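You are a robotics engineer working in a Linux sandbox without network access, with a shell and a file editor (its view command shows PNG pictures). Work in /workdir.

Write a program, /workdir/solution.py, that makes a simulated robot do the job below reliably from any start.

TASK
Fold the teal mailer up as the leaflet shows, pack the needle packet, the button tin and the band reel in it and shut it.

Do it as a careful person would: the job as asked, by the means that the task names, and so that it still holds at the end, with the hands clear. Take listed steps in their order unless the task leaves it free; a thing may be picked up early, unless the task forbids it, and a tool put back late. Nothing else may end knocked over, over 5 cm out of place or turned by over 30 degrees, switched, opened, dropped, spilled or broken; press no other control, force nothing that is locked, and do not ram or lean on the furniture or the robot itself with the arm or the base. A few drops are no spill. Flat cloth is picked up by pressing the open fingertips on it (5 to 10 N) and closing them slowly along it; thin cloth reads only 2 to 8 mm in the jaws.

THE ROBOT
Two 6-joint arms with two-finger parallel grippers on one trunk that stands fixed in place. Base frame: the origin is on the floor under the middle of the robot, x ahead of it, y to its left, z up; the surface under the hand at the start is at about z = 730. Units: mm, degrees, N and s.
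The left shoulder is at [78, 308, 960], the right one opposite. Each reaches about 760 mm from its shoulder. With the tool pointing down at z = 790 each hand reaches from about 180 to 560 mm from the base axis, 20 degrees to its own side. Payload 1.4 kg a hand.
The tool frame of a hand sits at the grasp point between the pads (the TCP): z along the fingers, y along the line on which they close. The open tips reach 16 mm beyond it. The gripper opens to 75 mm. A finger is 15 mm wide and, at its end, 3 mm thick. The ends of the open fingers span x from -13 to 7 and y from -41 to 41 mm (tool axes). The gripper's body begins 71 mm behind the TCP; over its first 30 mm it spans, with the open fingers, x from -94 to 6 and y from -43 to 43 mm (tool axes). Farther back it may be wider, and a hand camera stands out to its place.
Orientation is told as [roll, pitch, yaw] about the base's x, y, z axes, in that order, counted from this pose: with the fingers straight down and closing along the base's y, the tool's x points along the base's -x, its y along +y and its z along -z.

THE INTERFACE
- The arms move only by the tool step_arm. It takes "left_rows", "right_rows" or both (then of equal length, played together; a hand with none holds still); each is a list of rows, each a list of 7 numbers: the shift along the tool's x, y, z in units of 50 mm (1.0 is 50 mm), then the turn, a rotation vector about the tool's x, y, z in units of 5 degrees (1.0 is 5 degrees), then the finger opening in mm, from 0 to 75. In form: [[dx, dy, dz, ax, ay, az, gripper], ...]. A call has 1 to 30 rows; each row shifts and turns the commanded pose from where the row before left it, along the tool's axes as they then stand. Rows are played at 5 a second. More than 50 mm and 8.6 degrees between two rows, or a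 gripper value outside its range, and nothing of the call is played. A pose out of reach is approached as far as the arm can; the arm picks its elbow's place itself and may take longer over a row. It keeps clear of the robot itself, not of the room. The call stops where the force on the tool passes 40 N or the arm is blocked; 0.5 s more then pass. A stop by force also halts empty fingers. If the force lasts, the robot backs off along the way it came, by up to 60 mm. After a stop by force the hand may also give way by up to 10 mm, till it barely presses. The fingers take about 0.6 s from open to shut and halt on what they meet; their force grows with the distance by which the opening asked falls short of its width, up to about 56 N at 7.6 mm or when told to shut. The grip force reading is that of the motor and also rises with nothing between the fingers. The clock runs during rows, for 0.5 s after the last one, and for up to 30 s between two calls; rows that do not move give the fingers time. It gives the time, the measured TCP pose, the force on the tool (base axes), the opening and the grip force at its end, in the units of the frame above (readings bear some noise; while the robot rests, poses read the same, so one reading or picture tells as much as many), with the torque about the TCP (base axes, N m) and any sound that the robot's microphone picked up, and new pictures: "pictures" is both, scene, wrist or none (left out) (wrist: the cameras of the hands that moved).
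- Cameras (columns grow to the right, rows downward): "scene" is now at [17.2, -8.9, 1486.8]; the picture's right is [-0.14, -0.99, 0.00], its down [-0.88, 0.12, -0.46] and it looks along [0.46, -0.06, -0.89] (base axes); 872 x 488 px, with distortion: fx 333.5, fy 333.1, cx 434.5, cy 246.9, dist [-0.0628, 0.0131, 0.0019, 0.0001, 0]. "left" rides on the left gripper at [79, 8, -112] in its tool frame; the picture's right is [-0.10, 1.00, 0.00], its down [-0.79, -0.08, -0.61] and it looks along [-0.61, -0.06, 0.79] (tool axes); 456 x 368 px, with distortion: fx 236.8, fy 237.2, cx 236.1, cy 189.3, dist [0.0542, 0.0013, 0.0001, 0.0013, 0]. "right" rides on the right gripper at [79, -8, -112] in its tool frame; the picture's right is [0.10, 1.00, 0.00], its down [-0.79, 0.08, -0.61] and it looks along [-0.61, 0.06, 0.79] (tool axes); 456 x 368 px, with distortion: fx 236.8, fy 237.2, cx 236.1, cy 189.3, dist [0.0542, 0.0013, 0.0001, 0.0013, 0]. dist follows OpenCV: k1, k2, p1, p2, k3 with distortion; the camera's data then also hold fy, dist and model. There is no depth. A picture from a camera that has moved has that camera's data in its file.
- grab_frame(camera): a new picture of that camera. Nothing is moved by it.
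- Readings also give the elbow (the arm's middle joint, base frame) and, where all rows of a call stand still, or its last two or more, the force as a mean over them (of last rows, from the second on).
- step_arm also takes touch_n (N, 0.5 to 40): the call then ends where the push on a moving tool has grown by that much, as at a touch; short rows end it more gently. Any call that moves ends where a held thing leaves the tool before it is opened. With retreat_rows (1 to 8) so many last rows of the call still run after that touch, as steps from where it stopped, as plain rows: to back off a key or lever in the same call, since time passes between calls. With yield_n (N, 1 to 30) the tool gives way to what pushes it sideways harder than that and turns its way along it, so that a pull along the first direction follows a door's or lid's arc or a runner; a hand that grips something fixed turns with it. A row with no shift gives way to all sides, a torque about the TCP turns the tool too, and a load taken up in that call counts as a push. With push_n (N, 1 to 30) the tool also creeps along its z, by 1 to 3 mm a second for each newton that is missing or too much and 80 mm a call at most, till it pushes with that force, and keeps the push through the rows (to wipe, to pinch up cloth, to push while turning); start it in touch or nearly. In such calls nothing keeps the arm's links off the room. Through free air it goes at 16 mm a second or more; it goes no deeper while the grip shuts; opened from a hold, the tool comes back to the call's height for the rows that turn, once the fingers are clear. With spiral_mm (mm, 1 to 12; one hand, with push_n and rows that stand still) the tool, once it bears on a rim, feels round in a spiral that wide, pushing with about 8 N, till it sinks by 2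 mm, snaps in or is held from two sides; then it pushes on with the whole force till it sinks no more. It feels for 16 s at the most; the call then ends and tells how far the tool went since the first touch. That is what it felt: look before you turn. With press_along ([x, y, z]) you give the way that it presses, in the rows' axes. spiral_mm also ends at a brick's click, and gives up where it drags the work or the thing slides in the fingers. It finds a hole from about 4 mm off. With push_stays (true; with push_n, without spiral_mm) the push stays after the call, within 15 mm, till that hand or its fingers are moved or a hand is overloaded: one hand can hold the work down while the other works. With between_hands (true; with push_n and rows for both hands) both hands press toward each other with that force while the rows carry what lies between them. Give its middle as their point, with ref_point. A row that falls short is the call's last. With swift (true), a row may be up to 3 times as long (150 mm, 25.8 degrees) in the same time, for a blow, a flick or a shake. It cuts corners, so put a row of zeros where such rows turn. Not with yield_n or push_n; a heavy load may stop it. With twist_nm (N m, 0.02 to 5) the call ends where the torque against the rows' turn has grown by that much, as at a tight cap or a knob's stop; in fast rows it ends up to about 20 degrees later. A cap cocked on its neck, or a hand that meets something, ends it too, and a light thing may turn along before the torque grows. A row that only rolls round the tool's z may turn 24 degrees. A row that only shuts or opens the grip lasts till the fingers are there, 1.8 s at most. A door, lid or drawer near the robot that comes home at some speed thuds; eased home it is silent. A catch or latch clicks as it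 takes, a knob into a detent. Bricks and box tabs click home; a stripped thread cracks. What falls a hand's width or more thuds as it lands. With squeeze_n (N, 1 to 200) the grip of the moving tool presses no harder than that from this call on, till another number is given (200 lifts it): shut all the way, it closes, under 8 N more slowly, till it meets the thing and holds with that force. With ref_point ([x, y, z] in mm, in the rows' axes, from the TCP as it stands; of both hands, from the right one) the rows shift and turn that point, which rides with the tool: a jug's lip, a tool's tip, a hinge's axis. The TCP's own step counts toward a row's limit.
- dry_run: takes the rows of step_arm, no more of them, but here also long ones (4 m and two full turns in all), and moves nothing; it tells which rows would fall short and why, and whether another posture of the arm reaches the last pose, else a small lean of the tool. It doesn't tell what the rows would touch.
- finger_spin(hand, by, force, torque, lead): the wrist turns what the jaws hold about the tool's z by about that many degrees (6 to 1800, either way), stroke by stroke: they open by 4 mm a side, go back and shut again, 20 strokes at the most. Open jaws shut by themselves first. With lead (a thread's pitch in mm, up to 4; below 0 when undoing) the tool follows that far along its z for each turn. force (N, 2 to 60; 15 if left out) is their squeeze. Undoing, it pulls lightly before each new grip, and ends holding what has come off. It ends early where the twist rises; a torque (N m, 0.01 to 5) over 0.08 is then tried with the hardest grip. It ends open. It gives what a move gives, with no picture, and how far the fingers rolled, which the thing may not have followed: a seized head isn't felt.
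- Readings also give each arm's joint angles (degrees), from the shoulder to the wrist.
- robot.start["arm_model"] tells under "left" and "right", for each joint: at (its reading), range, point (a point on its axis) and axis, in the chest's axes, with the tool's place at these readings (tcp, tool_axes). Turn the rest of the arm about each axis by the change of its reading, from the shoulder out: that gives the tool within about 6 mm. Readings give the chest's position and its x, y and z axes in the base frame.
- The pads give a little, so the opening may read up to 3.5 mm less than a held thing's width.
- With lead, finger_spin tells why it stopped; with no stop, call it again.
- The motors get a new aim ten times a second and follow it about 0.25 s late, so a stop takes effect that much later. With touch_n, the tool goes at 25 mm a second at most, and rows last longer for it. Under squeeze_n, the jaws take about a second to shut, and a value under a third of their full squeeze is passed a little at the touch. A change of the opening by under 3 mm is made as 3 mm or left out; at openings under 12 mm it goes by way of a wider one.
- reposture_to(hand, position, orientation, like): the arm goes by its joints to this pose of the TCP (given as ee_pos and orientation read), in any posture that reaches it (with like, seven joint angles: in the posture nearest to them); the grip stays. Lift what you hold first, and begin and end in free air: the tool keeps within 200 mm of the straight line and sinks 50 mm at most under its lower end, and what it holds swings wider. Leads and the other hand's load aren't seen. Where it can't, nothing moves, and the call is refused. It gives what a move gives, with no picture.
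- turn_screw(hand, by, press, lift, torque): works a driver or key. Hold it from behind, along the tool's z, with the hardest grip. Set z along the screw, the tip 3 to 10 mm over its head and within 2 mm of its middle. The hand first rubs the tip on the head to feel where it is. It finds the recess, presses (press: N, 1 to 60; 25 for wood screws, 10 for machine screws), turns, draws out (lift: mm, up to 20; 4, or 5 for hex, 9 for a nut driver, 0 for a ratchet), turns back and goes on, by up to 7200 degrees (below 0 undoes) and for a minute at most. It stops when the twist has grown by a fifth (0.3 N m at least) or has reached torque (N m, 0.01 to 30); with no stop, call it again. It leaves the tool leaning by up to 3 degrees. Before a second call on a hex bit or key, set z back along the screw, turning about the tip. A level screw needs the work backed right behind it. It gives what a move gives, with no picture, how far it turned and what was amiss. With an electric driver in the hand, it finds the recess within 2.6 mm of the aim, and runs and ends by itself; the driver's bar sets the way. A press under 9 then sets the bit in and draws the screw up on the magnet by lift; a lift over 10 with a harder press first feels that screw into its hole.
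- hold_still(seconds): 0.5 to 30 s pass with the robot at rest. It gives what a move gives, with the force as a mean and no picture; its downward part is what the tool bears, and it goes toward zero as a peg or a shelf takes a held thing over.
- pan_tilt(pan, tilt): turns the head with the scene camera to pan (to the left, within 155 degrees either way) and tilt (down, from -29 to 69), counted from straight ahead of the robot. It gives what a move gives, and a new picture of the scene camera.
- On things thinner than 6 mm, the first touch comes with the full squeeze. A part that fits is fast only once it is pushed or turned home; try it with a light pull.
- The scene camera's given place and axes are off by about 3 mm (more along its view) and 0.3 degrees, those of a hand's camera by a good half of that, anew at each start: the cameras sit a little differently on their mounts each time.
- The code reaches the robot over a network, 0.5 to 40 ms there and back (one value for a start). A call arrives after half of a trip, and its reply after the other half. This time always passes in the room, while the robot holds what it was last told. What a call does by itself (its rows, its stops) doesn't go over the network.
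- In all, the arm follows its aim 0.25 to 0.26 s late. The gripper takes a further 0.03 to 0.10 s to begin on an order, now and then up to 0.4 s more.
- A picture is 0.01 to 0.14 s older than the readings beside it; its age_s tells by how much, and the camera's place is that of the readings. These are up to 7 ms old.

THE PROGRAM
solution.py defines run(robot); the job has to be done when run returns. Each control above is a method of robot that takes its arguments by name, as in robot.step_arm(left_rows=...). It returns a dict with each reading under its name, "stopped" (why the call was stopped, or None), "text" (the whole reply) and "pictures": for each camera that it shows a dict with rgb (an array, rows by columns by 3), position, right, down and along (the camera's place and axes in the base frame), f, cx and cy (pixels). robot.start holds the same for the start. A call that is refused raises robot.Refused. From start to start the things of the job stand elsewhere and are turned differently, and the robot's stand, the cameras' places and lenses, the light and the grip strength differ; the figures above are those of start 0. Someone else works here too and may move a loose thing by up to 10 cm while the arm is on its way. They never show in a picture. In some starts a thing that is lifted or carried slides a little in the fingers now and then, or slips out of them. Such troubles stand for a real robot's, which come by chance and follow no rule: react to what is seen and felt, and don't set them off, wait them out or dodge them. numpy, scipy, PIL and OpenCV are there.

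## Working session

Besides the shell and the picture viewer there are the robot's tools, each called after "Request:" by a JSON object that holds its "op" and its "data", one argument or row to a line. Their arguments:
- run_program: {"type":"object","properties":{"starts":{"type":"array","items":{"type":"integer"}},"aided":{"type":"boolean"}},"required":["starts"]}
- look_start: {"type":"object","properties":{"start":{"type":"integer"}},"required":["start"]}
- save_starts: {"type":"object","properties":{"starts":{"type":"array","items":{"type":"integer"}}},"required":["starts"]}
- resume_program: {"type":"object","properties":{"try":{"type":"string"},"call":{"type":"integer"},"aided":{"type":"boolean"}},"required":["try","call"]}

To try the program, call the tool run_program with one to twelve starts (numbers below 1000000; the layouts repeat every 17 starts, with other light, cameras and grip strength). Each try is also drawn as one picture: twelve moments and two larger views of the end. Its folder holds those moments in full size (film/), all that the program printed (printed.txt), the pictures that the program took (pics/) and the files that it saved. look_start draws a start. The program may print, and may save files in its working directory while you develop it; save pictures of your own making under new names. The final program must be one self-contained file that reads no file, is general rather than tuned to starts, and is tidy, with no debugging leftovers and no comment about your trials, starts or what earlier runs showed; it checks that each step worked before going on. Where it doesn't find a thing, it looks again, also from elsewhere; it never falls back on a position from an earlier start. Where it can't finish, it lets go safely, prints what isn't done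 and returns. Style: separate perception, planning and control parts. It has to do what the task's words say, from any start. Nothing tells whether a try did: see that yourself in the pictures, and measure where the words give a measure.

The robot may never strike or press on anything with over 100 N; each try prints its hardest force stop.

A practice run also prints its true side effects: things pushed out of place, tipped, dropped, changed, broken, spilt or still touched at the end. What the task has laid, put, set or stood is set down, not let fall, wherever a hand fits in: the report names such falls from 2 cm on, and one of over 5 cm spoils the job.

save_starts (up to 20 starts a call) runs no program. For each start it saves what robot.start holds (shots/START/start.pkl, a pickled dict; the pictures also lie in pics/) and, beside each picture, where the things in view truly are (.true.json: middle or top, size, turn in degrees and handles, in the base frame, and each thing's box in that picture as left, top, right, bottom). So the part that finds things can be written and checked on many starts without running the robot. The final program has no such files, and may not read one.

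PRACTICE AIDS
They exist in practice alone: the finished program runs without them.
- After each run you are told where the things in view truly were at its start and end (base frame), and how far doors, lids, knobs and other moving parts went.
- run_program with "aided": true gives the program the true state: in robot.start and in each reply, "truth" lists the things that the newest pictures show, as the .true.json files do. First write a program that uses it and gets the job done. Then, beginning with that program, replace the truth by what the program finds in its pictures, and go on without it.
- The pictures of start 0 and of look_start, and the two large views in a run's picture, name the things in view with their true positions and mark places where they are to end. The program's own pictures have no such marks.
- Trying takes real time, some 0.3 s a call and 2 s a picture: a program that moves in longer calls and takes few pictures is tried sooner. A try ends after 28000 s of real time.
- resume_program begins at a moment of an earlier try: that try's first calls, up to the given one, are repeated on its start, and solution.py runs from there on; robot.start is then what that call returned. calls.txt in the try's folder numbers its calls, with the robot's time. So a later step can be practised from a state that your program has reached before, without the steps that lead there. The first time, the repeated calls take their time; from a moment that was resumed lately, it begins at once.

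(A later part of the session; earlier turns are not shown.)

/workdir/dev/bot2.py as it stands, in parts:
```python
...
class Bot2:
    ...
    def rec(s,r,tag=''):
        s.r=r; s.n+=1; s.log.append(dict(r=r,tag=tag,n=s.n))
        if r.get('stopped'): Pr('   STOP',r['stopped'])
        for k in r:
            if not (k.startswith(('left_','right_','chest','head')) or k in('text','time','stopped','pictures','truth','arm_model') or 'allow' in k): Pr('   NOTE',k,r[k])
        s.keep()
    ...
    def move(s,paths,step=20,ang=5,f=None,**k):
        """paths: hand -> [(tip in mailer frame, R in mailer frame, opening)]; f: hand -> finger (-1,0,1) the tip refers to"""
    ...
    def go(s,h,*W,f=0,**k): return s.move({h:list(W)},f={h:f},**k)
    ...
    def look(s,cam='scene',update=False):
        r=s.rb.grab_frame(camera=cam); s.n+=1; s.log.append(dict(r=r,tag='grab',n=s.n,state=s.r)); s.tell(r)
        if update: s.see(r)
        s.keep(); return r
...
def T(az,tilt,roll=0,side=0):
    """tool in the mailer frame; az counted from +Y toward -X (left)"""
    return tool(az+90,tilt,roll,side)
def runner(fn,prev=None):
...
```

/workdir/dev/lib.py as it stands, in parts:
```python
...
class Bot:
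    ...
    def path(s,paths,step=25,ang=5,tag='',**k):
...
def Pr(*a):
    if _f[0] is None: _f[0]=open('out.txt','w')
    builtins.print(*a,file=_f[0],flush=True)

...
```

```bash
cd /workdir; cat dev/bot2.py; cat dev/stub.py; cat dev/sheet.py; cat dev/coll.py; cat dev/outl.py; cat dev/cam.py
```

```text
from lib import *
from coll import *
OFF={'left':([-0.31,0.61,0.29,-2.15,1.62,0.78],[-8.15,-4.37,1.67],[-0.5,-0.5,-5]),'right':([0.71,0.87,-0.35,-1.35,1.36,-0.8],[-2.44,-0.69,3.25],[1,1.5,-1.5])}
LAG=np.array([.17,.66,.35,.2,.3,.3])
KP=np.array([80,80,80,10,10,10.])
HH=('left','right')
SH={'front wall':'F','back wall':'B','lid':'Lid','tuck flap':'Tk','left front ear':'lfe','right front ear':'rfe','left back ear':'lbe','right back ear':'rbe','left outer wall':'lo','right outer wall':'ro','left wall top':'lt','right wall top':'rt','left inner wall':'li','right inner wall':'ri','left lid wing':'lw','right lid wing':'rw'}
class Bot2:
    def __init__(s,robot,prev=None):
        s.rb=robot; s.r=robot.start; s.log=[]; s.n=0; s.states={}
        if prev:
            run,n=prev; s.states=pickle.load(open(f'/workdir/runs/{run}/states.pkl','rb')); s.__dict__.update(s.states[n]); s.states={k:v for k,v in s.states.items() if k<=n}
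            s.qc=dict(s.qc); s.qt=dict(s.qt); s.sg=dict(s.sg); s.g=dict(s.g); s.F=dict(s.F)
        else:
            s.K={h:Kin(robot.start,h) for h in HH}
            s.qc={h:s.qm(h) for h in HH}; s.qt=dict(s.qc); s.sg={h:np.zeros(6) for h in HH}; s.g={h:75. for h in HH}; s.F={h:np.zeros(3) for h in HH}; s.see(s.r)
    def see(s,r):
        m=mailer(r)
        if m: s.M=Rz(m['yaw']); s.c=np.array([*m['centre'][:2],730.]); s.m=m
    def qm(s,h): return s.K[h].ik(np.array(s.r[h+'_ee_pos']),Rof(s.r[h+'_orientation']),np.array(s.r[h+'_joint angles'])[J],False)[0]
    def true(s,h,q):
        o=OFF[h]; p,R=s.K[h].fk(q+o[0]); return p+o[1]+R@o[2],R
    def inv(s,h,p,R,q0):
        o=OFF[h]; q,e=s.K[h].ik(p-o[1]-R@o[2],R,q0+o[0],False); q=q-o[0]; K=s.K[h]
        if e>1 or (q<K.rng[:,0]+2).any() or (q>K.rng[:,1]-2).any(): raise ValueError(f'unreachable {h} {p} {q} {e}')
        return q
    def tipoff(s,h,f,g=None):
        return np.array([0,f*((s.g[h] if g is None else g)/2+1),16.])
    def tip(s,h,f=0,target=False):
        p,R=s.true(h,s.qt[h] if target else s.qm(h)); return s.M.T@(p+R@s.tipoff(h,f)-s.c),s.M.T@R
    def rec(s,r,tag=''):
        s.r=r; s.n+=1; s.log.append(dict(r=r,tag=tag,n=s.n))
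        if r.get('stopped'): Pr('   STOP',r['stopped'])
        for k in r:
            if not (k.startswith(('left_','right_','chest','head')) or k in('text','time','stopped','pictures','truth','arm_model') or 'allow' in k): Pr('   NOTE',k,r[k])
        s.keep()
    def keep(s):
        s.states[s.n]={k:(dict(v) if isinstance(v,dict) else v) for k,v in s.__dict__.items() if k in('K','qc','qt','sg','g','F','M','c','m','n')}
    def move(s,paths,step=20,ang=5,f=None,**k):
        """paths: hand -> [(tip in mailer frame, R in mailer frame, opening)]; f: hand -> finger (-1,0,1) the tip refers to"""
        Q={}
        for h,W in paths.items():
            ff=(f or {}).get(h,0); p,R=s.tip(h,ff,True); q=s.qt[h]; Q[h]=[]; g0=s.g[h]; F0=s.F[h]
            for w in W:
                p1=np.array(w[0],float) if w[0] is not None else p; R1=w[1] if len(w)>1 and w[1] is not None else R; g=w[2] if len(w)>2 and w[2] is not None else g0; F1=np.array(w[3],float) if len(w)>3 else F0
                rv=R2rv(R.T@R1); n=int(max(1,np.ceil(np.linalg.norm(p1-p)/step-1e-3),np.ceil(np.linalg.norm(rv)/ang-1e-3),np.ceil(abs(g-g0)/15) if ff else 1,np.ceil(np.linalg.norm(F1-F0)/1.5-1e-3)))
                for i in range(1,n+1):
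                    gi=g0+(g-g0)*i/n if ff else g
                    Ri=s.M@R@rv2R(rv*i/n); pi=s.c+s.M@(p+(p1-p)*i/n)-Ri@s.tipoff(h,ff,gi)
                    q=s.inv(h,pi,Ri,q); Q[h].append((q,gi,F0+(F1-F0)*i/n,Ri@s.tipoff(h,ff,gi)))
                p,R,g0,F0=p1,R1,g,F1
        N=max(map(len,Q.values()))
        for h in Q: Q[h]+=[Q[h][-1]]*(N-len(Q[h]))
        pic=k.pop('pic',None)
        cl=[]
        for i in range(N):
            Sp={h:spheres(s.K[h],h,*(Q[h][i][:2] if h in Q else (s.qt[h],s.g[h]))) for h in HH}
            cl.append([*np.min([body_clear(*Sp[h]) for h in Q],0),arms_clear(Sp['left'],Sp['right'])[0]])
        cl=np.array(cl)
        if (cl.min(0)<[10,20,10,5]).any(): Pr('   tight before',s.n+1,cl.min(0),cl.argmin(0),N)
        for i in range(0,N,30):
            rows={}
            for h in Q:
                rows[h]=[]
                for q,g,F,lev in Q[h][i:i+30]:
                    s.sg[h]=np.clip(s.sg[h]+(q-s.qt[h])/0.15,-1,1); qc=q+LAG*s.sg[h]+np.degrees(s.jt(h,q,lev).T@(s.M@F)/KP); s.F[h]=F
                    p,R=s.K[h].fk(s.qc[h]); p1,R1=s.K[h].fk(qc)
                    rows[h].append([float(x) for x in(*(R.T@(p1-p)/50),*(R2rv(R.T@R1)/5),g)]); s.qc[h]=qc; s.qt[h]=q; s.g[h]=g
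            kk=dict(k)
            if pic and i+30>=N: kk['pictures']=pic
            r=s.rb.step_arm(**{h+'_rows':rows[h] for h in rows},**kk); s.rec(r)
            bad=[h for h in Q if r['stopped'] or any(x.startswith(h+' hand') for x in r)]
            for h in bad: s.qc[h]=s.qm(h); s.qt[h]=s.qm(h); s.sg[h]=np.zeros(6); s.F[h]=np.zeros(3); s.keep()
            if bad and not r['stopped']: raise ValueError('short')
            if bad: break
        for h in Q: s.show(h,(f or {}).get(h,0))
        if pic: s.tell(r)
        return r
    def jt(s,h,q,lev):
        Jm=s.K[h].jac(q); return (Jm[:3]*180/np.pi+np.cross(Jm[3:].T,lev).T)/1000
    def force(s,h,f=0):
        q=s.qm(h); Jt=s.jt(h,q,s.true(h,q)[1]@s.tipoff(h,f)); W=1/(np.radians(LAG+.15)*KP)
        return s.M.T@np.linalg.lstsq(Jt.T*W[:,None],np.radians(s.qc[h]-q)*KP*W,rcond=None)[0]
    def go(s,h,*W,f=0,**k): return s.move({h:list(W)},f={h:f},**k)
    def show(s,h,f=0):
        p,R=s.tip(h,f); t,T=s.tip(h,f,True)
        Pr(f'#{s.n} {h[0]} tip',p,'err',p-t,'F',s.force(h,f),'o',s.r[h+'_opening'])
    def tell(s,r):
        m=mailer(r); d=''
        if m: d=f"{s.M.T@(m['centre']-s.c)} {m['yaw']-s.m['yaw']} tilt {m['tilt']}"
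        Pr('     ',d,' '.join(f'{SH[k]}={v:.0f}' for k,v in sorted(angles(r).items()) if abs(v)>.9))
    def look(s,cam='scene',update=False):
        r=s.rb.grab_frame(camera=cam); s.n+=1; s.log.append(dict(r=r,tag='grab',n=s.n,state=s.r)); s.tell(r)
        if update: s.see(r)
        s.keep(); return r
    def save(s):
        pickle.dump(dict(start=s.rb.start,log=s.log),open('log.pkl','wb')); pickle.dump(s.states,open('states.pkl','wb'))
def T(az,tilt,roll=0,side=0):
    """tool in the mailer frame; az counted from +Y toward -X (left)"""
    return tool(az+90,tilt,roll,side)
def runner(fn,prev=None):
    def run(robot):
        b=Bot2(robot,prev)
        try: fn(b)
        except Exception:
            import traceback; Pr(traceback.format_exc()[-700:])
        finally: b.save()
    return run
import sys,os; sys.path.insert(0,'/workdir/dev'); sys.path.insert(0,'/workdir')
from lib import *
import json
class Stub:
    """kinematics only: checks rows and reach before a real try"""
    class Refused(Exception): pass
    def __init__(s,start):
        s.start=start; s.r={k:v for k,v in start.items() if k!='pictures'}; s.r['pictures']={}
        s.c={h:(np.array(start[h+'_ee_pos']),Rof(start[h+'_orientation'])) for h in('left','right')}; s.n=0
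    def step_arm(s,**k):
        r=dict(s.r); s.n+=1
        for h in s.c:
            p,R=s.c[h]
            for w in k.get(h+'_rows',[]):
                w=np.array(w)
                if np.linalg.norm(w[:3])>1 or np.linalg.norm(w[3:6])*5>8.6 or not 0<=w[6]<=75: raise s.Refused(f'call {s.n} {h} {w}')
                p=p+R@w[:3]*50; R=R@rv2R(w[3:6]*5); r[h+'_opening']=w[6]
            s.c[h]=(p,R); r[h+'_ee_pos']=list(p); r[h+'_orientation']=list(rpy(R))
        s.r=r; return r
    def grab_frame(s,**k): return s.r
    hold_still=grab_frame
if __name__=='__main__':
    a=sys.argv[1]
    if ':' in a:
        run,n=a.split(':'); import glob; run=glob.glob(f'/workdir/runs/{run}*')[-1]; L=pickle.load(open(run+'/log.pkl','rb'))
        e=[e for e in L['log'] if e['n']==int(n)][0]; st={**e.get('state',{}),**e['r']}
    else:
        st=pickle.load(open(f'/workdir/shots/{int(a)%17}/start.pkl','rb')); st['truth']=json.load(open(f'/workdir/shots/{int(a)%17}/pics/000_scene.true.json'))['things']
    os.makedirs('/tmp/stub',exist_ok=True); os.chdir('/tmp/stub')
    import solution; solution.run(Stub(st))
    for l in open('out.txt'):
        if not l.startswith(('#','      ')): print(l.rstrip()[:150])
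        elif l.startswith('#'): last=l
    print('last',last)
import sys,pickle,glob,numpy as np,cv2
from PIL import Image
run=sorted(glob.glob(f'/workdir/runs/{sys.argv[1]}*'))[-1]; L=pickle.load(open(run+'/log.pkl','rb'))
sel=[int(a) for a in sys.argv[3:]]; cams=sys.argv[2]; ims=[]
for e in L['log']:
    if sel and e['n'] not in sel: continue
    for c,p in e['r'].get('pictures',{}).items():
        if c[0] not in cams: continue
        im=p['rgb']
        if c=='scene': im=cv2.resize(im[110:390,265:612],(456,368),interpolation=cv2.INTER_CUBIC)
        else: im=im[::-1,::-1]
        im=(255*(im/255)**.7).astype(np.uint8).copy(); cv2.putText(im,f"{e['n']}{c[0]}",(4,20),0,.7,(255,255,0),2); ims.append(im)
ims=ims[-12:]
w=min(4,len(ims))
while len(ims)%w: ims.append(ims[0]*0)
Image.fromarray(np.vstack([np.hstack(ims[i:i+w]) for i in range(0,len(ims),w)])).save('/tmp/a.png')
from lib import *
def spheres(K,h,q,g=0):
    """(centres, radii) that roughly fill the arm from the elbow on"""
    p,R,P,A=K.chain(q); S=[]
    T=[(x,y,-80,12) for x in(-80,-44,-6) for y in(-31,31)]+[(-44,0,z,31) for z in(-95,-125,-155,-185)]+[(79,8 if h=='left' else -8,-112,17),(50,0,-112,8),(20,0,-112,8)]
    for f in(-1,1):
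        T+=[(x,f*(g/2+r),z,r) for x,z,r in((0,12,3),(-2,-4,4),(-16,-6,3),(-2,-25,7),(-30,-25,6),(-4,-52,11),(-45,-50,11),(-86,-62,11))]
    S=[(*(p+R@t[:3]),t[3]) for t in T]
    w=p+R@[-44,0,-167]; fw=unit(P[4]-w); up=np.cross(A[3],fw); up*=np.sign(up@(P[3]-w))
    S+=[(*(w+fw*45),31),(*(w+fw*68),31),(*(w+fw*50+up*40),28)]+[(*(P[3]+A[3]*a),33) for a in(-15,15)]
    d=unit(P[3]-P[2]); 
    S+=[(*(P[2]+(P[3]-P[2])*u),38) for u in(.2,.4,.6,.8)]
    S=np.array(S); return S[:,:3],S[:,3]
def body_clear(C,r,x0=165,z0=845):
    d=np.stack([C[:,0]-x0,C[:,2]-z0],1); a=np.linalg.norm(np.maximum(d,0),axis=1)+np.minimum(d.max(1),0)-r
    b=np.where(C[:,2]<1010,np.hypot(C[:,0]-60,np.abs(C[:,1])-300)-r-45,999); b[-4:]=999
    c=np.hypot(C[:,0],C[:,1])-r-40
    return a.min(),b.min(),c.min()
def arms_clear(A,B):
    D=np.linalg.norm(A[0][:,None]-B[0][None],axis=2)-A[1][:,None]-B[1][None]
    return D.min(),np.unravel_index(D.argmin(),D.shape)
import numpy as np
half=[(0,-107),(7,-110),(10,-117),(90,-117),(90,-114.5),(113,-113),(139,-98.5),(139,-61),(135,-57),(90,-57),(90,-54.3),(156,-54.3),(156,-50.5),(222.3,-47.5),(222.3,47.5),(156,50.5),(156,54.3),(90,54.3),(90,57),(135,57),(139,61),(139,98.5),(113,113),(90,114.5),(90,117),(82,117),(82,119.5),(95,122.5),(105,128.5),(113,135.5),(120,143),(134.5,163),(134.5,196),(82,214.5),(82,221.5),(76.5,221.5),(76.5,255),(74,265),(68,272.5),(58,276.5),(50,277),(0,277)]
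OUT=np.array(half+[(-x,y) for x,y in half[-2:0:-1]],float)
import numpy as np, cv2, json, pickle
def proj(p,P):
    P=np.asarray(P,float); d=P-np.asarray(p['position'])
    z=d@np.asarray(p['along']); x=d@np.asarray(p['right'])/z; y=d@np.asarray(p['down'])/z
    k1,k2,p1,p2,k3=p['dist']; r2=x*x+y*y; k=1+k1*r2+k2*r2**2+k3*r2**3
    xd=x*k+2*p1*x*y+p2*(r2+2*x*x); yd=y*k+p1*(r2+2*y*y)+2*p2*x*y
    return np.stack([p['f']*xd+p['cx'],p['fy']*yd+p['cy']],-1)
def rect(p,c,yaw,x0,x1,y0,y1,s,z=732):
    a=np.radians(yaw); X,Y=np.meshgrid(np.arange(x0,x1,1/s),np.arange(y1,y0,-1/s))
    P=np.stack([c[0]+np.cos(a)*X-np.sin(a)*Y,c[1]+np.sin(a)*X+np.cos(a)*Y,np.full_like(X,z)],-1)
    uv=proj(p,P).astype(np.float32)
    return cv2.remap(p['rgb'],uv[...,0],uv[...,1],cv2.INTER_CUBIC)
```

View /workdir/start0/pics/000_scene.png

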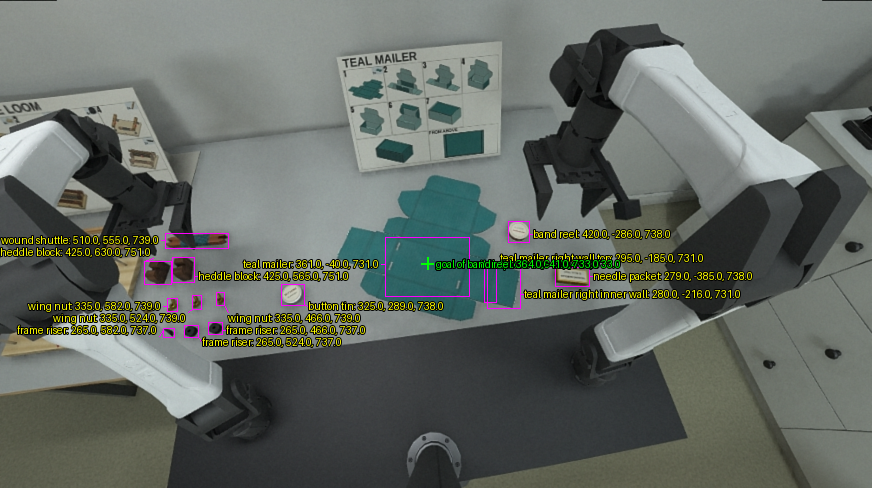

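```bash
cd /workdir; ls runs/012_start14 runs/012_start14/film runs/012_start14/pics | head -80; cat runs/012_start14/out.txt; cat shots/14/pics/000_scene.true.json | head -c 2500
```

```text
runs/012_start14:
calls.txt
film
film.png
log.pkl
out.txt
pics
printed.txt
solution.py
states.pkl

runs/012_start14/film:
00_0s.png
01_7s.png
02_8s.png
03_13s.png
04_20s.png
05_26s.png
06_29s.png
07_31s.png
08_34s.png
09_37s.png
10_57s.png
11_57s.png

runs/012_start14/pics:
000_left.json
000_left.png
000_right.json
000_right.png
000_scene.json
000_scene.png
004_right.json
004_right.png
004_scene.json
004_scene.png
009_right.json
009_right.png
011_right.json
011_right.png
012_right.json
012_right.png
013_right.json
013_right.png
014_right.json
014_right.png
015_right.json
015_right.png
017_right.json
017_right.png
018_right.json
018_right.png
019_right.json
019_right.png
019_scene.json
019_scene.png
020_right.json
020_right.png
020_scene.json
020_scene.png
021_right.json
021_right.png
021_scene.json
021_scene.png
022_right.json
022_right.png
022_scene.json
022_scene.png
023_right.json
023_right.png
023_scene.json
023_scene.png
026_right.json
026_right.png
#1 l tip [-31.6  -2.9  57.1] err [-1.6 -2.9 -2.9] F [-0.1 -0.2  0.3] o 0.0
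#1 r tip [236.2  -1.4  79.9] err [ 1.2 -1.4 -0.1] F [-1.1  0.5 -2.2] o 0.0
#2 l tip [-32.3  -2.9   4.7] err [-2.3 -2.9 -0.3] F [  1.2   0.7 -10.5] o 0.0
#3 r tip [236.    0.2  40.2] err [-0.   0.2  0.2] F [ 1.  -0.3  2.7] o 0.0
      [0. 0. 1.] 0.0 tilt 0 
#4 r tip [233.6  -0.7   6.4] err [-0.4 -0.7 -1.6] F [ 0.1 -0.6  1.3] o 0.0
#5 r tip [233.6  -1.8   2.6] err [-0.4 -1.8 -1.4] F [-0.2 -0.2  0.7] o 0.0
#6 r tip [233.8  -1.7   2.5] err [-0.2 -1.7  1.5] F [-0.9  0.1 -0.4] o 0.0
#7 r tip [224.6   1.6   2.8] err [2.6 1.7 0.8] F [-1.9  0.3 -1.5] o 0.0
#8 r tip [222.7   1.5   3.2] err [0.7 1.5 1.2] F [-3.2  0.2 -1.2] o 0.0
      [0. 0. 1.] 0.0 tilt 0 
#9 r tip [219.2  -1.3   8.6] err [-2.8 -1.3  0.6] F [-1.3 -0.4  0.5] o 0.0
      [0. 0. 1.] 0.0 tilt 0 
#10 r tip [216.4  -2.5  16.6] err [-4.6 -2.5  0.6] F [-0.2 -0.4  1.9] o 0.0
      [0. 0. 1.] 0.0 tilt 0 
#11 r tip [213.8  -2.8  26.6] err [-5.2 -2.8  0.6] F [ 0.3 -0.3  2.6] o 0.0
      [0. 0. 1.] 0.0 tilt 0 
#12 r tip [203.5  -1.7  39.4] err [-1.5 -1.7 -0.6] F [-0.  -0.1 -0.4] o 0.0
      [0. 0. 1.] 0.0 tilt 0 
#13 r tip [181.4  -0.5  48. ] err [ 1.4 -0.5  0. ] F [-1.6  0.5 -3. ] o 0.0
      [0. 0. 1.] 0.0 tilt 0 
#14 r tip [150.5  -0.9  49.9] err [ 0.5 -0.9 -0.1] F [-0.5  0.1 -1.3] o 0.0
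      [0. 0. 1.] 0.0 tilt 0 
#15 r tip [121.5  -1.2  48.3] err [ 1.5 -1.2 -1.7] F [-1.6  0.5 -2.5] o 0.0
      [0. 0. 1.] 0.0 tilt 0 
#16 r tip [170.3   1.9  50.9] err [0.3 1.9 0.9] F [ 0.5 -0.1  1.3] o 0.0
      [0. 0. 1.] 0.0 tilt 0 
#17 r tip [94.3 -1.4 47.8] err [ 1.3 -1.4 -2.2] F [-0.9  0.1 -2.2] o 0.0
      [0. 0. 1.] 0.0 tilt 0 
#18 r tip [160.5  -0.2  51.3] err [ 0.5 -0.2  1.3] F [0.2 0.1 0.7] o 0.0
      [0. 0. 1.] 0.0 tilt 0 
#19 r tip [70.9  0.  48.8] err [ 0.9  0.  -1.2] F [-1.3  0.2 -2.5] o 0.0
      [0. 0. 1.] 0.0 tilt 0 
#20 r tip [161.1  -2.5  48.4] err [ 1.1 -2.5 -1.6] F [0.6 0.1 1.8] o 0.0
      [0. 0. 1.] 0.0 tilt 0 
      [1.  0.1 1. ] 0.0 tilt 0 
{"time_s": 0.0, "things": [{"name": "teal mailer", "centre": [373.0, -12.0, 731.0], "size": [186.0, 108.0, 3.0], "yaw": -94.0, "tilt": 0, "foot_top_z": [730.0, 733.0], "box": [389, 284, 487, 340]}, {"name": "needle packet", "centre": [395.0, -305.0, 738.0], "size": [75.0, 36.0, 16.0], "yaw": -67.0, "tilt": 0, "foot_top_z": [730.0, 746.0], "box": [563, 281, 606, 312]}, {"name": "teal mailer inside", "top": [377.0, -13.0, 733.0], "size": [142.0, 81.0], "yaw": -94.0}, {"name": "button tin", "centre": [302.0, 300.0, 738.0], "size": [50.0, 50.0, 16.0], "yaw": -44.0, "tilt": 0, "foot_top_z": [730.0, 746.0], "box": [260, 332, 290, 360]}, {"name": "band reel", "centre": [483.0, -226.0, 738.0], "size": [52.0, 52.0, 16.0], "yaw": -127.0, "tilt": 0, "foot_top_z": [730.0, 746.0], "box": [526, 248, 552, 273]}, {"name": "teal mailer left front ear", "centre": [298.0, 108.0, 731.0], "handles": [[303.0, 125.0, 731.0]], "moves": "turns", "axis": [1.0, -0.08, 0.0], "pivot": [294.0, 84.0, 731.0], "now": -0.0, "shut_open": [90.0, 0.0], "box": [362, 333, 391, 365]}, {"name": "teal mailer left outer wall", "centre": [382.0, 112.0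, 731.0], "moves": "turns", "axis": [1.0, -0.08, 0.0], "pivot": [380.0, 81.0, 731.0], "now": -0.0, "shut_open": [90.0, 0.0], "box": [357, 282, 396, 334]}, {"name": "teal mailer front wall", "centre": [288.0, -6.0, 731.0], "moves": "turns", "axis": [0.08, 1.0, 0.0], "pivot": [319.0, -8.0, 731.0], "now": 0.0, "shut_open": [90.0, 0.0], "box": [387, 333, 486, 372]}, {"name": "teal mailer left wall top", "centre": [385.0, 147.0, 731.0], "moves": "turns", "axis": [1.0, -0.08, 0.0], "pivot": [385.0, 143.0, 731.0], "now": 0.0, "shut_open": [90.0, 0.0], "box": [354, 283, 363, 331]}, {"name": "teal mailer left inner wall", "centre": [388.0, 181.0, 731.0], "handles": [[389.0, 204.0, 731.0]], "moves": "turns", "axis": [1.0, -0.08, 0.0], "pivot": [385.0, 150.0, 731.0], "now": 0.0, "shut_open": [90.0, 0.0], "box": [322, 283, 362, 331]}, {"name": "teal mailer left back ear", "centre": [465.0, 95.0, 731.0], "handles": [[463.0, 113.0, 731.0]], "moves": "turns", "axis": [1.0, -0.08, 0.0], "pivot": [466.0, 71.0, 731.0], "now": 0.0, "shut_open": [90.0, 0.0], "box": [374, 259, 400, 283]}, {"name": "teal mailer back wall", "centre": [458.0, -19.0, 731.0], "moves": "turns", "axis": [-0.08, -1.0, 0.0], "pivot": [426.0, -17.0, 731.0], "now": -0.0, "shut_open": [90.0, 0.0], "box": [397, 258, 485, 289]}, {"name": "teal mailer right front ear", "centre": [280.0, -119.0, 731.0], "h
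```

```bash
cd /workdir; cat > solution.py <<'E'
import sys; sys.path.insert(0,'/workdir/dev')
from bot2 import *
def main(b):
    b.move({'left':[([-30,0,60],T(-70,35),0)],'right':[([280,0,180],T(0,10),0),([235,0,80],T(70,20,70),0)]},step=35,ang=7)
    b.go('left',([-30,0,15],),([-30,0,5],),(None,None,None,[0,0,-10]),step=10)
    for name,R,g,f,Fd in (('A',T(90,12,90),0,0,1),('B',T(90,35,90),0,0,1),('C',T(90,55,90),0,0,2),('D',T(90,30,90),75,1,1),('E',T(90,50,90),75,1,2),('F',T(90,65,90),75,1,2)):
        Pr(name,R[:,1])
        f=f*int(-np.sign(R[2,1]))
        b.go('right',([235,0,50],R,g),f=f)
        b.go('right',([230,0,8],),([230,0,0],None,None,[0,0,-Fd]),step=8,f=f)
        b.go('right',([222,0,0],None,None,[-1,0,-Fd]),(None,None,None,[-4,0,-Fd]),step=4,f=f)
        b.go('right',(None,None,None,[-4,0,0]),([222,0,12],),step=2,f=f,pic='wrist')
        b.go('right',([240,0,12],None,None,[0,0,0]),([235,0,50],),f=f)
run=runner(main)
E
python3 dev/stub.py 14
```

```text
A [-1.  -0.   0.2]
B [-0.8 -0.   0.6]
C [-0.6 -0.   0.8]
D [-0.9 -0.   0.5]
E [-0.6 -0.   0.8]
F [-0.4 -0.   0.9]
last #32 r tip [233.3  -0.7  53.8] err [-1.7 -0.7  3.8] F [-0.  0. -0.] o 75.0
```

Request:
{"op": "run_program", "data": {
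  "starts": [14],
  "aided": true
}}

```text
start 14: the program ran to its end; ended at 55 s after 32 calls; force stops 0; side effects: parcel is still touched; picture: runs/014_start14/film.png
truly, at the start (base frame, mm): teal mailer middle [373.0, -12.0, 731.0], turned -94.0 degrees; needle packet middle [395.0, -305.0, 738.0], turned -67.0 degrees; teal mailer inside top [377.0, -13.0, 733.0], turned -94.0 degrees; button tin middle [302.0, 300.0, 738.0], turned -44.0 degrees; band reel middle [483.0, -226.0, 738.0], turned -127.0 degrees; teal mailer left front ear middle [298.0, 108.0, 731.0], turned to -0.0 degrees (shut 90.0, open 0.0); teal mailer left outer wall middle [382.0, 112.0, 731.0], turned to -0.0 degrees (shut 90.0, open 0.0); teal mailer front wall middle [288.0, -6.0, 731.0], turned to 0.0 degrees (shut 90.0, open 0.0); teal mailer left wall top middle [385.0, 147.0, 731.0], turned to 0.0 degrees (shut 90.0, open 0.0); teal mailer left inner wall middle [388.0, 181.0, 731.0], turned to 0.0 degrees (shut 90.0, open 0.0); teal mailer left back ear middle [465.0, 95.0, 731.0], turned to 0.0 degrees (shut 90.0, open 0.0); teal mailer back wall middle [458.0, -19.0, 731.0], turned to -0.0 degrees (shut 90.0, open 0.0); teal mailer right front ear middle [280.0, -119.0, 731.0], turned to -0.0 degrees (shut 90.0, open 0.0); teal mailer right outer wall middle [363.0, -137.0, 731.0], turned to -0.0 degrees (shut 90.0, open 0.0); teal mailer left lid wing middle [550.0, 79.0, 731.0], turned to 0.0 degrees (shut 90.0, open 0.0); teal mailer lid middle [542.0, -26.0, 731.0], turned to -0.0 degrees (shut 90.0, open 0.0)
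truly, at the end (base frame, mm): teal mailer middle [373.0, -12.0, 731.0], turned -94.0 degrees; needle packet middle [399.0, -286.0, 738.0], turned -70.0 degrees; teal mailer inside top [377.0, -13.0, 733.0], turned -94.0 degrees; button tin middle [302.0, 300.0, 738.0], turned -44.0 degrees; band reel middle [483.0, -226.0, 738.0], turned -127.0 degrees; teal mailer left outer wall middle [383.0, 112.0, 731.0], turned to 0.0 degrees (shut 90.0, open 0.0); teal mailer front wall middle [288.0, -6.0, 732.0], turned to 0.0 degrees (shut 90.0, open 0.0); teal mailer right inner wall middle [358.0, -206.0, 732.0], turned to 0.1 degrees (shut 90.0, open 0.0); teal mailer back wall middle [458.0, -19.0, 731.0], turned to 0.0 degrees (shut 90.0, open 0.0); teal mailer left front ear middle [298.0, 108.0, 732.0], turned to 0.0 degrees (shut 90.0, open 0.0); teal mailer right wall top middle [360.0, -172.0, 732.0], turned to -0.1 degrees (shut 90.0, open 0.0); teal mailer left back ear middle [466.0, 94.0, 731.0], turned to 0.0 degrees (shut 90.0, open 0.0); teal mailer left wall top middle [385.0, 147.0, 732.0], turned to -0.0 degrees (shut 90.0, open 0.0); teal mailer right outer wall middle [363.0, -137.0, 732.0], turned to 0.0 degrees (shut 90.0, open 0.0); teal mailer left inner wall middle [388.0, 181.0, 732.0], turned to -0.0 degrees (shut 90.0, open 0.0); teal mailer right back ear middle [448.0, -132.0, 732.0], turned to 0.0 degrees (shut 90.0, open 0.0)
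truly, parts that move: teal mailer left front ear turns from 90 (shut) to 0 (open) degrees: -0 at the start, -0 to -0 on the way, 0 at the end; teal mailer left outer wall turns from 90 (shut) to 0 (open) degrees: -0 at the start, -0 to -0 on the way, 0 at the end; teal mailer front wall turns from 90 (shut) to 0 (open) degrees: 0 at the start, 0 to 0 on the way, 0 at the end; teal mailer left wall top turns from 90 (shut) to 0 (open) degrees: 0 at the start, 0 to 0 on the way, -0 at the end; teal mailer left inner wall turns from 90 (shut) to 0 (open) degrees: 0 at the start, 0 to 0 on the way, -0 at the end; teal mailer left back ear turns from 90 (shut) to 0 (open) degrees: 0 at the start, 0 to 0 on the way, 0 at the end; teal mailer back wall turns from 90 (shut) to 0 (open) degrees: -0 at the start, -0 to -0 on the way, 0 at the end; teal mailer right front ear turns from 90 (shut) to 0 (open) degrees: -0 at the start, -0 to -0 on the way, 0 at the end
```

```bash
cd /workdir; cat runs/014_start14/out.txt; python3 dev/sheet.py 014 r && echo ok
```

```text
#1 l tip [-31.4  -1.7  58.1] err [-1.4 -1.7 -1.9] F [ 0.3 -0.1 -0.2] o 0.0
#1 r tip [234.8  -3.4  80.5] err [-0.2 -3.4  0.5] F [-0.2  0.2 -0.2] o 0.0
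#2 l tip [-33.2  -2.3   4.4] err [-3.2 -2.3 -0.6] F [  1.4   0.6 -12.9] o 0.0
A [-1.  -0.   0.2]
#3 r tip [235.4  -2.4  51.1] err [ 0.4 -2.4  1.1] F [ 0.1  0.1 -0.1] o 0.0
#4 r tip [230.8  -2.   -0.3] err [ 0.8 -2.  -0.3] F [-0.6 -0.2 -3.5] o 0.0
#5 r tip [223.3  -1.2   0.3] err [ 1.3 -1.2  0.3] F [-4.7 -0.1 -4.2] o 0.0
#6 r tip [222.8  -1.   11.1] err [ 0.8 -1.  -0.9] F [-3.6  0.3  1.5] o 0.0
      [0. 0. 1.] 0.0 tilt 0 ri=2 ro=3 rt=2
#7 r tip [236.4   0.7  51.1] err [1.4 0.7 1.1] F [-0.2  0.2 -0. ] o 0.0
B [-0.8 -0.   0.6]
#8 r tip [235.1  -1.1  49.2] err [ 0.1 -1.1 -0.8] F [0.6 0.5 1.7] o 0.0
#9 r tip [231.1  -0.    0.5] err [ 1.1 -0.   0.5] F [-1.8 -0.2 -2.9] o 0.0
#10 r tip [223.6   1.5   1.5] err [1.6 1.5 1.5] F [-6.1  0.1 -3.4] o 0.0
#11 r tip [223.1   1.   11.5] err [ 1.1  1.  -0.5] F [-4.7 -0.6 -0.2] o 0.0
      [0. 0. 1.] 0.0 tilt 0 ri=2 ro=4 rt=2
#12 r tip [235.9   0.9  48.8] err [ 0.9  0.9 -1.2] F [-0.3 -0.1  0. ] o 0.0
C [-0.6 -0.   0.8]
#13 r tip [235.7  -0.5  47.9] err [ 0.7 -0.5 -2.1] F [ 0.7 -0.   1.2] o 0.0
#14 r tip [229.9   0.4   5.7] err [-0.1  0.4  5.7] F [-2.5  1.  -4.6] o 0.0
#15 r tip [222.9   1.    6.1] err [0.9 1.  6.1] F [-6.9  0.1 -4.7] o 0.0
#16 r tip [212.3  -3.6  16.8] err [-9.7 -3.6  4.8] F [-0.6  0.2  0.3] o 0.0
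      [0. 0. 1.] 0.0 tilt 0 ri=1
#17 r tip [235.    2.   49.2] err [-0.   2.  -0.8] F [-0.7 -0.2 -0.3] o 0.0
D [-0.9 -0.   0.5]
#18 r tip [235.5  -0.5  49.7] err [ 0.5 -0.5 -0.3] F [-0.  -0.1 -0.8] o 75.0
#19 r tip [230.6  -0.8   0.4] err [ 0.6 -0.8  0.4] F [-1.  -0.3 -4.2] o 74.8
#20 r tip [222.7  -0.7   0.9] err [ 0.7 -0.7  0.9] F [-5.3 -0.2 -5.4] o 75.0
#21 r tip [222.1  -0.5  11.9] err [ 0.1 -0.5 -0.1] F [-3.9  0.1 -0.5] o 75.0
      [0. 0. 1.] 0.0 tilt 0 ri=2 ro=3 rt=2
#22 r tip [235.4   0.5  50.7] err [0.4 0.5 0.7] F [0.3 0.  1. ] o 75.0
E [-0.6 -0.   0.8]
#23 r tip [235.4   1.2  49. ] err [ 0.4  1.2 -1. ] F [0.1 0.3 0.6] o 75.0
#24 r tip [229.9  -0.3   5. ] err [-0.1 -0.3  5. ] F [-2.3  0.4 -5. ] o 74.6
#25 r tip [212.4  -1.6   5.6] err [-9.6 -1.6  5.6] F [-1.2  0.4 -0.8] o 75.0
#26 r tip [209.2  -6.5  16.6] err [-12.8  -6.5   4.6] F [-0.6  0.2  0. ] o 75.0
      [0. 0. 1.] 0.0 tilt 0 
#27 r tip [235.5   1.   50.8] err [0.5 1.  0.8] F [-0.7  0.  -1.2] o 75.0
F [-0.4 -0.   0.9]
#28 r tip [235.7   0.6  48.8] err [ 0.7  0.6 -1.2] F [0.1 0.3 0.4] o 75.0
#29 r tip [227.9   1.5  11.8] err [-2.1  1.5 11.8] F [-2.3  0.9 -5.9] o 74.3
#30 r tip [213.9   2.6  12.8] err [-8.1  2.6 12.8] F [-3.1 -0.2 -4.4] o 74.6
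#31 r tip [210.4  -2.6  18.6] err [-11.6  -2.6   6.6] F [-0.4 -0.6 -0.4] o 75.0
      [0. 0. 1.] 0.0 tilt 0 
#32 r tip [234.3   1.7  50.2] err [-0.7  1.7  0.2] F [-0.9 -0.2 -0.9] o 75.0
ok
```

View /tmp/a.png

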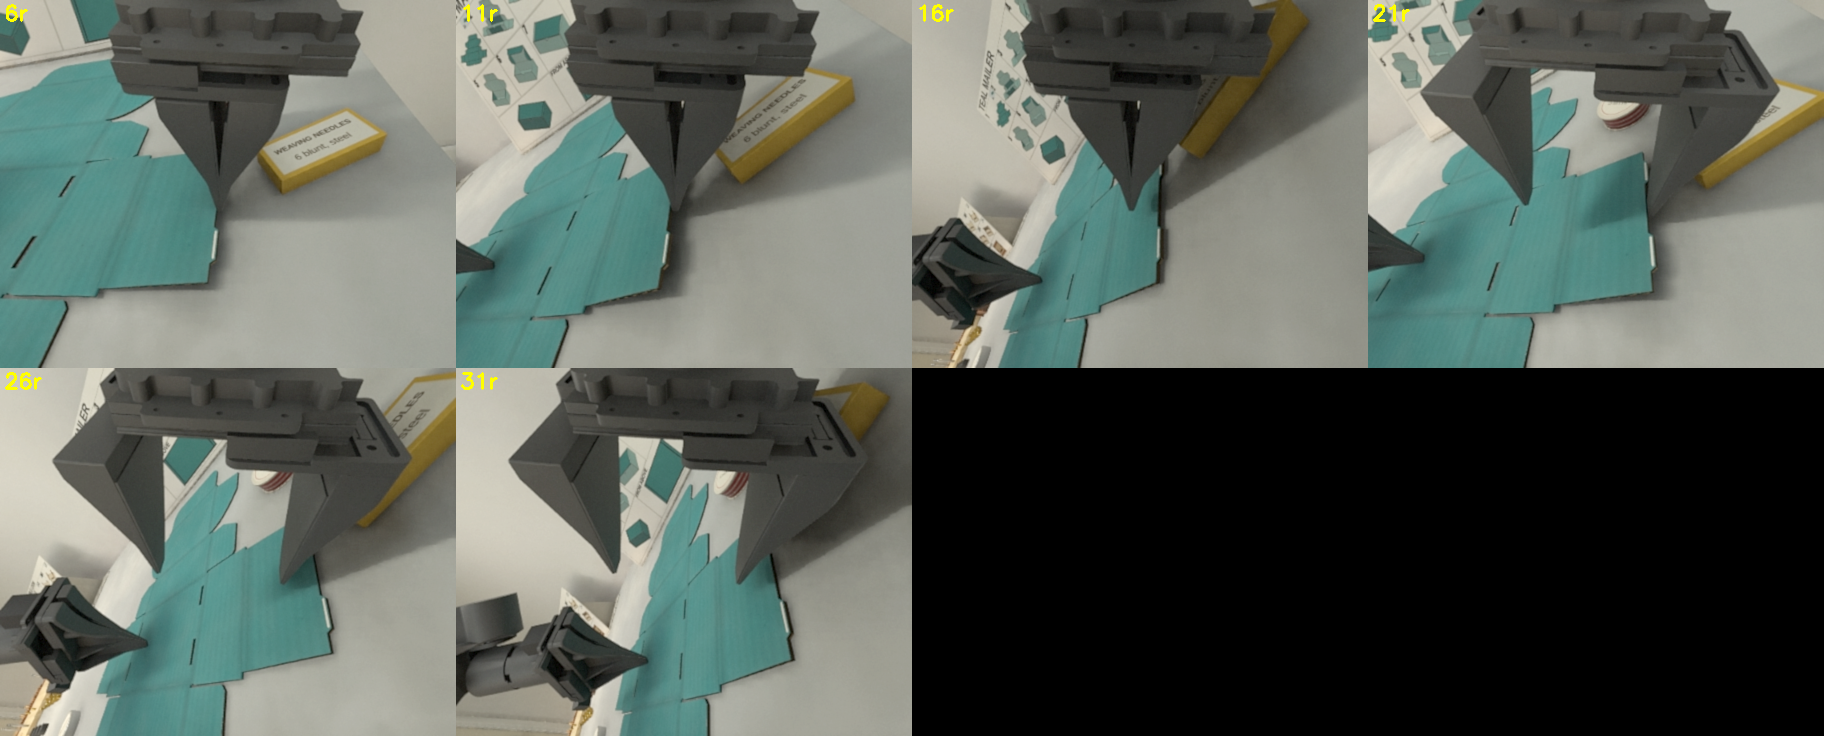

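```bash
cd /workdir; cat > solution.py <<'E'
import sys; sys.path.insert(0,'/workdir/dev')
from bot2 import *
def arc(x0,r,a,y=0): return [x0+r*np.cos(np.radians(a)),y,1.3+r*np.sin(np.radians(a))]
def main(b):
    b.move({'left':[([-50,0,60],T(-70,35),0)],'right':[([280,0,180],T(0,10),0),([235,0,80],T(70,20,70),0)]},step=35,ang=7)
    b.go('left',([-50,0,15],),([-50,0,5],),(None,None,None,[0,0,-8]),step=10)
    Fd=1
    b.go('right',([235,0,50],T(90,30,90)))
    b.go('right',([230,0,8],),([230,0,0],None,None,[0,0,-Fd]),step=8)
    b.go('right',([222,0,0],None,None,[-1,0,-Fd]),(None,None,None,[-3,0,-Fd]),step=4)
    b.go('right',(None,None,None,[-3,0,0]),([222,0,12],),step=2,pic='wrist')
    b.go('right',([216,0,25],T(90,40,90),None,[-2,0,0]),step=3,pic='wrist')
    b.go('right',([200,0,30],T(90,50,90),None,[0,0,0]),step=3,pic='wrist')
    b.go('right',([170,0,30],),step=5,pic='wrist')
    b.go('right',([135,0,30],),step=5,pic='wrist')
    for a in (60,90,120,150):
        Pr('to',a)
        b.go('right',*[(arc(93,45,x),T(90,float(np.interp(x,[40,90,120,150],[40,10,-25,-50])),90)) for x in range(40,a+1,10)],step=8,pic='wrist')
        b.go('right',*[(arc(93,45,x),T(90,float(np.interp(x,[40,90,120,150],[40,10,-25,-50])),90)) for x in range(a,39,-10)],([170,0,20],),step=8,pic='wrist')
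        b.rec(b.rb.hold_still(seconds=3)); b.look('scene')
run=runner(main)
E
python3 dev/stub.py 14
```

```text
to 60
to 90
to 120
to 150
^^^^^^^^^
  File "/workdir/dev/bot2.py", line 84, in go
    def go(s,h,*W,f=0,**k): return s.move({h:list(W)},f={h:f},**k)
  File "/workdir/dev/bot2.py", line 50, in move
    q=s.inv(h,pi,Ri,q); Q[h].append((q,gi,F0+(F1-F0)*i/n,Ri@s.tipoff(h,ff,gi)))
  File "/workdir/dev/bot2.py", line 25, in inv
    if e>1 or (q<K.rng[:,0]+2).any() or (q>K.rng[:,1]-2).any(): raise ValueError(f'unreachable {h} {p} {q} {e}')
ValueError: unreachable right [369.1 -67.1 779.1] [ 40.7  70.6  47.   88.3 111.4  51.3] 0.025409503257742008

last #20 r tip [170.4  -0.3  18. ] err [ 0.4 -0.3 -2. ] F [ 0. -0.  0.] o 0.0
```

```bash
cd /workdir; sed -i 's/\[40,10,-25,-50\]/[55,25,0,-10]/g' solution.py; python3 dev/stub.py 14
```

```text
to 60
to 90
to 120
to 150
last #24 r tip [170.5  -0.2  18. ] err [ 0.5 -0.2 -2. ] F [ 0. -0.  0.] o 0.0
```

Request:
{"op": "run_program", "data": {
  "starts": [14],
  "aided": true
}}

```text
start 14: the program ran to its end; ended at 67 s after 26 calls; force stops 0; side effects: parcel is still touched; picture: runs/015_start14/film.png
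truly, at the start (base frame, mm): teal mailer middle [373.0, -12.0, 731.0], turned -94.0 degrees; needle packet middle [395.0, -305.0, 738.0], turned -67.0 degrees; teal mailer inside top [377.0, -13.0, 733.0], turned -94.0 degrees; button tin middle [302.0, 300.0, 738.0], turned -44.0 degrees; band reel middle [483.0, -226.0, 738.0], turned -127.0 degrees; teal mailer left front ear middle [298.0, 108.0, 731.0], turned to -0.0 degrees (shut 90.0, open 0.0); teal mailer left outer wall middle [382.0, 112.0, 731.0], turned to -0.0 degrees (shut 90.0, open 0.0); teal mailer front wall middle [288.0, -6.0, 731.0], turned to 0.0 degrees (shut 90.0, open 0.0); teal mailer left wall top middle [385.0, 147.0, 731.0], turned to 0.0 degrees (shut 90.0, open 0.0); teal mailer left inner wall middle [388.0, 181.0, 731.0], turned to 0.0 degrees (shut 90.0, open 0.0); teal mailer left back ear middle [465.0, 95.0, 731.0], turned to 0.0 degrees (shut 90.0, open 0.0); teal mailer back wall middle [458.0, -19.0, 731.0], turned to -0.0 degrees (shut 90.0, open 0.0); teal mailer right front ear middle [280.0, -119.0, 731.0], turned to -0.0 degrees (shut 90.0, open 0.0); teal mailer right outer wall middle [363.0, -137.0, 731.0], turned to -0.0 degrees (shut 90.0, open 0.0); teal mailer left lid wing middle [550.0, 79.0, 731.0], turned to 0.0 degrees (shut 90.0, open 0.0); teal mailer lid middle [542.0, -26.0, 731.0], turned to -0.0 degrees (shut 90.0, open 0.0)
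truly, at the end (base frame, mm): teal mailer middle [373.0, -12.0, 731.0], turned -94.0 degrees; needle packet middle [395.0, -305.0, 738.0], turned -67.0 degrees; teal mailer inside top [377.0, -13.0, 733.0], turned -94.0 degrees; button tin middle [302.0, 300.0, 738.0], turned -44.0 degrees; band reel middle [483.0, -226.0, 738.0], turned -127.0 degrees; teal mailer right inner wall middle [358.0, -206.0, 732.0], turned to -0.0 degrees (shut 90.0, open 0.0); teal mailer right wall top middle [360.0, -172.0, 731.0], turned to -0.0 degrees (shut 90.0, open 0.0); teal mailer right outer wall middle [363.0, -137.0, 731.0], turned to -0.0 degrees (shut 90.0, open 0.0); teal mailer left outer wall middle [382.0, 112.0, 731.0], turned to 0.0 degrees (shut 90.0, open 0.0); teal mailer left front ear middle [298.0, 107.0, 732.0], turned to 0.0 degrees (shut 90.0, open 0.0); teal mailer front wall middle [288.0, -6.0, 731.0], turned to 0.0 degrees (shut 90.0, open 0.0); teal mailer left wall top middle [385.0, 147.0, 732.0], turned to -0.0 degrees (shut 90.0, open 0.0); teal mailer left back ear middle [465.0, 94.0, 732.0], turned to 0.0 degrees (shut 90.0, open 0.0); teal mailer back wall middle [458.0, -19.0, 731.0], turned to 0.0 degrees (shut 90.0, open 0.0); teal mailer right back ear middle [448.0, -132.0, 732.0], turned to -0.0 degrees (shut 90.0, open 0.0); teal mailer right front ear middle [280.0, -119.0, 732.0], turned to 0.0 degrees (shut 90.0, open 0.0)
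truly, parts that move: teal mailer left front ear turns from 90 (shut) to 0 (open) degrees: -0 at the start, -0 to -0 on the way, 0 at the end; teal mailer left outer wall turns from 90 (shut) to 0 (open) degrees: -0 at the start, -0 to -0 on the way, 0 at the end; teal mailer front wall turns from 90 (shut) to 0 (open) degrees: 0 at the start, 0 to 0 on the way, 0 at the end; teal mailer left wall top turns from 90 (shut) to 0 (open) degrees: 0 at the start, 0 to 0 on the way, -0 at the end; teal mailer left inner wall turns from 90 (shut) to 0 (open) degrees: 0 at the start, 0 to 0 on the way, -0 at the end; teal mailer left back ear turns from 90 (shut) to 0 (open) degrees: 0 at the start, 0 to 0 on the way, 0 at the end; teal mailer back wall turns from 90 (shut) to 0 (open) degrees: -0 at the start, -0 to -0 on the way, 0 at the end; teal mailer right front ear turns from 90 (shut) to 0 (open) degrees: -0 at the start, -0 to -0 on the way, 0 at the end
```

```bash
cd /workdir; cat runs/015_start14/out.txt; python3 dev/sheet.py 015 r && echo ok
```

```text
#1 l tip [-51.5  -3.   57.4] err [-1.5 -3.  -2.6] F [ 0.3  0.1 -0.2] o 0.0
#1 r tip [234.8  -3.5  80.5] err [-0.2 -3.5  0.5] F [-0.2  0.2 -0.2] o 0.0
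#2 l tip [-51.9  -2.    4.7] err [-1.9 -2.  -0.3] F [  1.2   0.6 -10.3] o 0.0
#3 r tip [235.1  -1.1  50.5] err [ 0.1 -1.1  0.5] F [0.4 0.3 1.5] o 0.0
#4 r tip [231.5  -0.2   0.7] err [ 1.5 -0.2  0.7] F [-1.9 -0.2 -3.2] o 0.0
#5 r tip [224.1   0.8   0.9] err [2.1 0.8 0.9] F [-5.1 -0.3 -3.8] o 0.0
#6 r tip [212.8  -3.   15.8] err [-9.2 -3.   3.8] F [-0.9 -0.1 -0.1] o 0.0
      [0. 0. 1.] 0.0 tilt 0 
#7 r tip [211.3  -1.2  28.6] err [-4.7 -1.2  3.6] F [-0.8  0.4 -0.4] o 0.0
      [0. 0. 1.] 0.0 tilt 0 
#8 r tip [201.    1.6  29.9] err [ 1.   1.6 -0.1] F [0.2 0.1 0.9] o 0.0
      [0. 0. 1.] 0.0 tilt 0 
#9 r tip [172.   -0.9  28.7] err [ 2.  -0.9 -1.3] F [-1.6  0.3 -0.2] o 0.0
      [0. 0. 1.] 0.0 tilt 0 
#10 r tip [136.2  -1.   29.5] err [ 1.2 -1.  -0.5] F [-1.4  0.2 -1. ] o 0.0
      [0. 0. 1.] 0.0 tilt 0 
to 60
#11 r tip [116.5  -0.8  40.2] err [ 1.  -0.8 -0.1] F [-0.6 -0.2 -1.1] o 0.0
      [0. 0. 1.] 0.0 tilt 0 
#12 r tip [170.5  -1.5  18.5] err [ 0.5 -1.5 -1.5] F [0.3 0.9 0.9] o 0.0
      [0. 0. 1.] 0.0 tilt 0 
      [0. 0. 1.] 0.0 tilt 0 
to 90
#15 r tip [93.3  1.1 47.2] err [0.3 1.1 0.9] F [-0.3 -0.2 -1.1] o 0.0
      [0. 0. 1.] 0.0 tilt 0 
#16 r tip [170.3   1.4  18.2] err [ 0.3  1.4 -1.8] F [0.7 0.4 1.2] o 0.0
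      [0. 0. 1.] 0.0 tilt 0 
      [0. 0. 1.] 0.0 tilt 0 
to 120
#19 r tip [70.7 -0.1 39.5] err [ 0.2 -0.1 -0.8] F [ 0.  -0.1 -0.4] o 0.0
      [0. 0. 1.] 0.0 tilt 0 
#20 r tip [169.7   1.7  16.8] err [-0.3  1.7 -3.2] F [1.2 0.2 1.4] o 0.0
      [0. 0. 1.] 0.0 tilt 0 
      [0. 0. 1.] 0.0 tilt 0 
to 150
#23 r tip [56.1  0.2 23.1] err [ 2.1  0.2 -0.7] F [-0.  -0.1  1.2] o 0.0
      [0. 0. 1.] 0.0 tilt 0 
#24 r tip [170.    0.1  18. ] err [-0.   0.1 -2. ] F [0.7 0.8 1.1] o 0.0
      [0. 0. 1.] 0.0 tilt 0 
      [0. 0. 1.] 0.0 tilt 0 
ok
```

```bash
cd /workdir; cat > solution.py <<'E'
import sys; sys.path.insert(0,'/workdir/dev')
from bot2 import *
def arc(x0,r,a,y=0): return [x0+r*np.cos(np.radians(a)),y,1.3+r*np.sin(np.radians(a))]
def main(b):
    b.move({'left':[([-60,0,60],T(-70,35),0)],'right':[([280,0,180],T(0,10),75),([200,0,80],T(70,15,70),75)]},step=35,ang=7)
    b.go('left',([-60,0,15],),([-60,0,5],),(None,None,None,[0,0,-8]),step=10)
    Fd=1; R=T(90,18,90); f=-int(np.sign(R[2,1]))
    go=lambda *W,**k: b.go('right',*W,f=f,**k)
    go(([235,0,50],R))
    go(([230,0,8],),([230,0,0],None,None,[0,0,-Fd]),step=8)
    go(([222,0,0],None,None,[-1,0,-Fd]),(None,None,None,[-3,0,-Fd]),step=4)
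    go((None,None,None,[-3,0,0]),([222,0,12],),step=2,pic='wrist')
    go(([218,0,28],T(90,35,90),None,[-2,0,0]),step=3,pic='wrist')
    go(([205,0,40],T(90,50,90),None,[0,0,0]),step=3,pic='wrist')
    go((arc(93,105,25),),step=5,pic='wrist')
    for a in (45,70,90,110):
        Pr('to',a)
        go(*[(arc(93,105,x),T(90,float(np.interp(x,[25,50,110],[50,45,0])),90)) for x in range(25,a+1,5)],step=10,pic='wrist')
        go(*[(arc(93,105,x),T(90,float(np.interp(x,[25,50,110],[50,45,0])),90)) for x in range(a,24,-5)],step=10,pic='wrist')
run=runner(main)
E
python3 dev/stub.py 14
```

```text
to 45
to 70
to 90
to 110
   tight before 16 [100.7 155.9 226.3  -0. ] [ 0  0 17 17] 18
   tight before 17 [100.7 155.9 226.3  -0. ] [17 17  0  0] 18
last #17 r tip [188.5  -2.1  42.4] err [ 0.3 -2.1 -3.3] F [-0. -0. -0.] o 75.0
```

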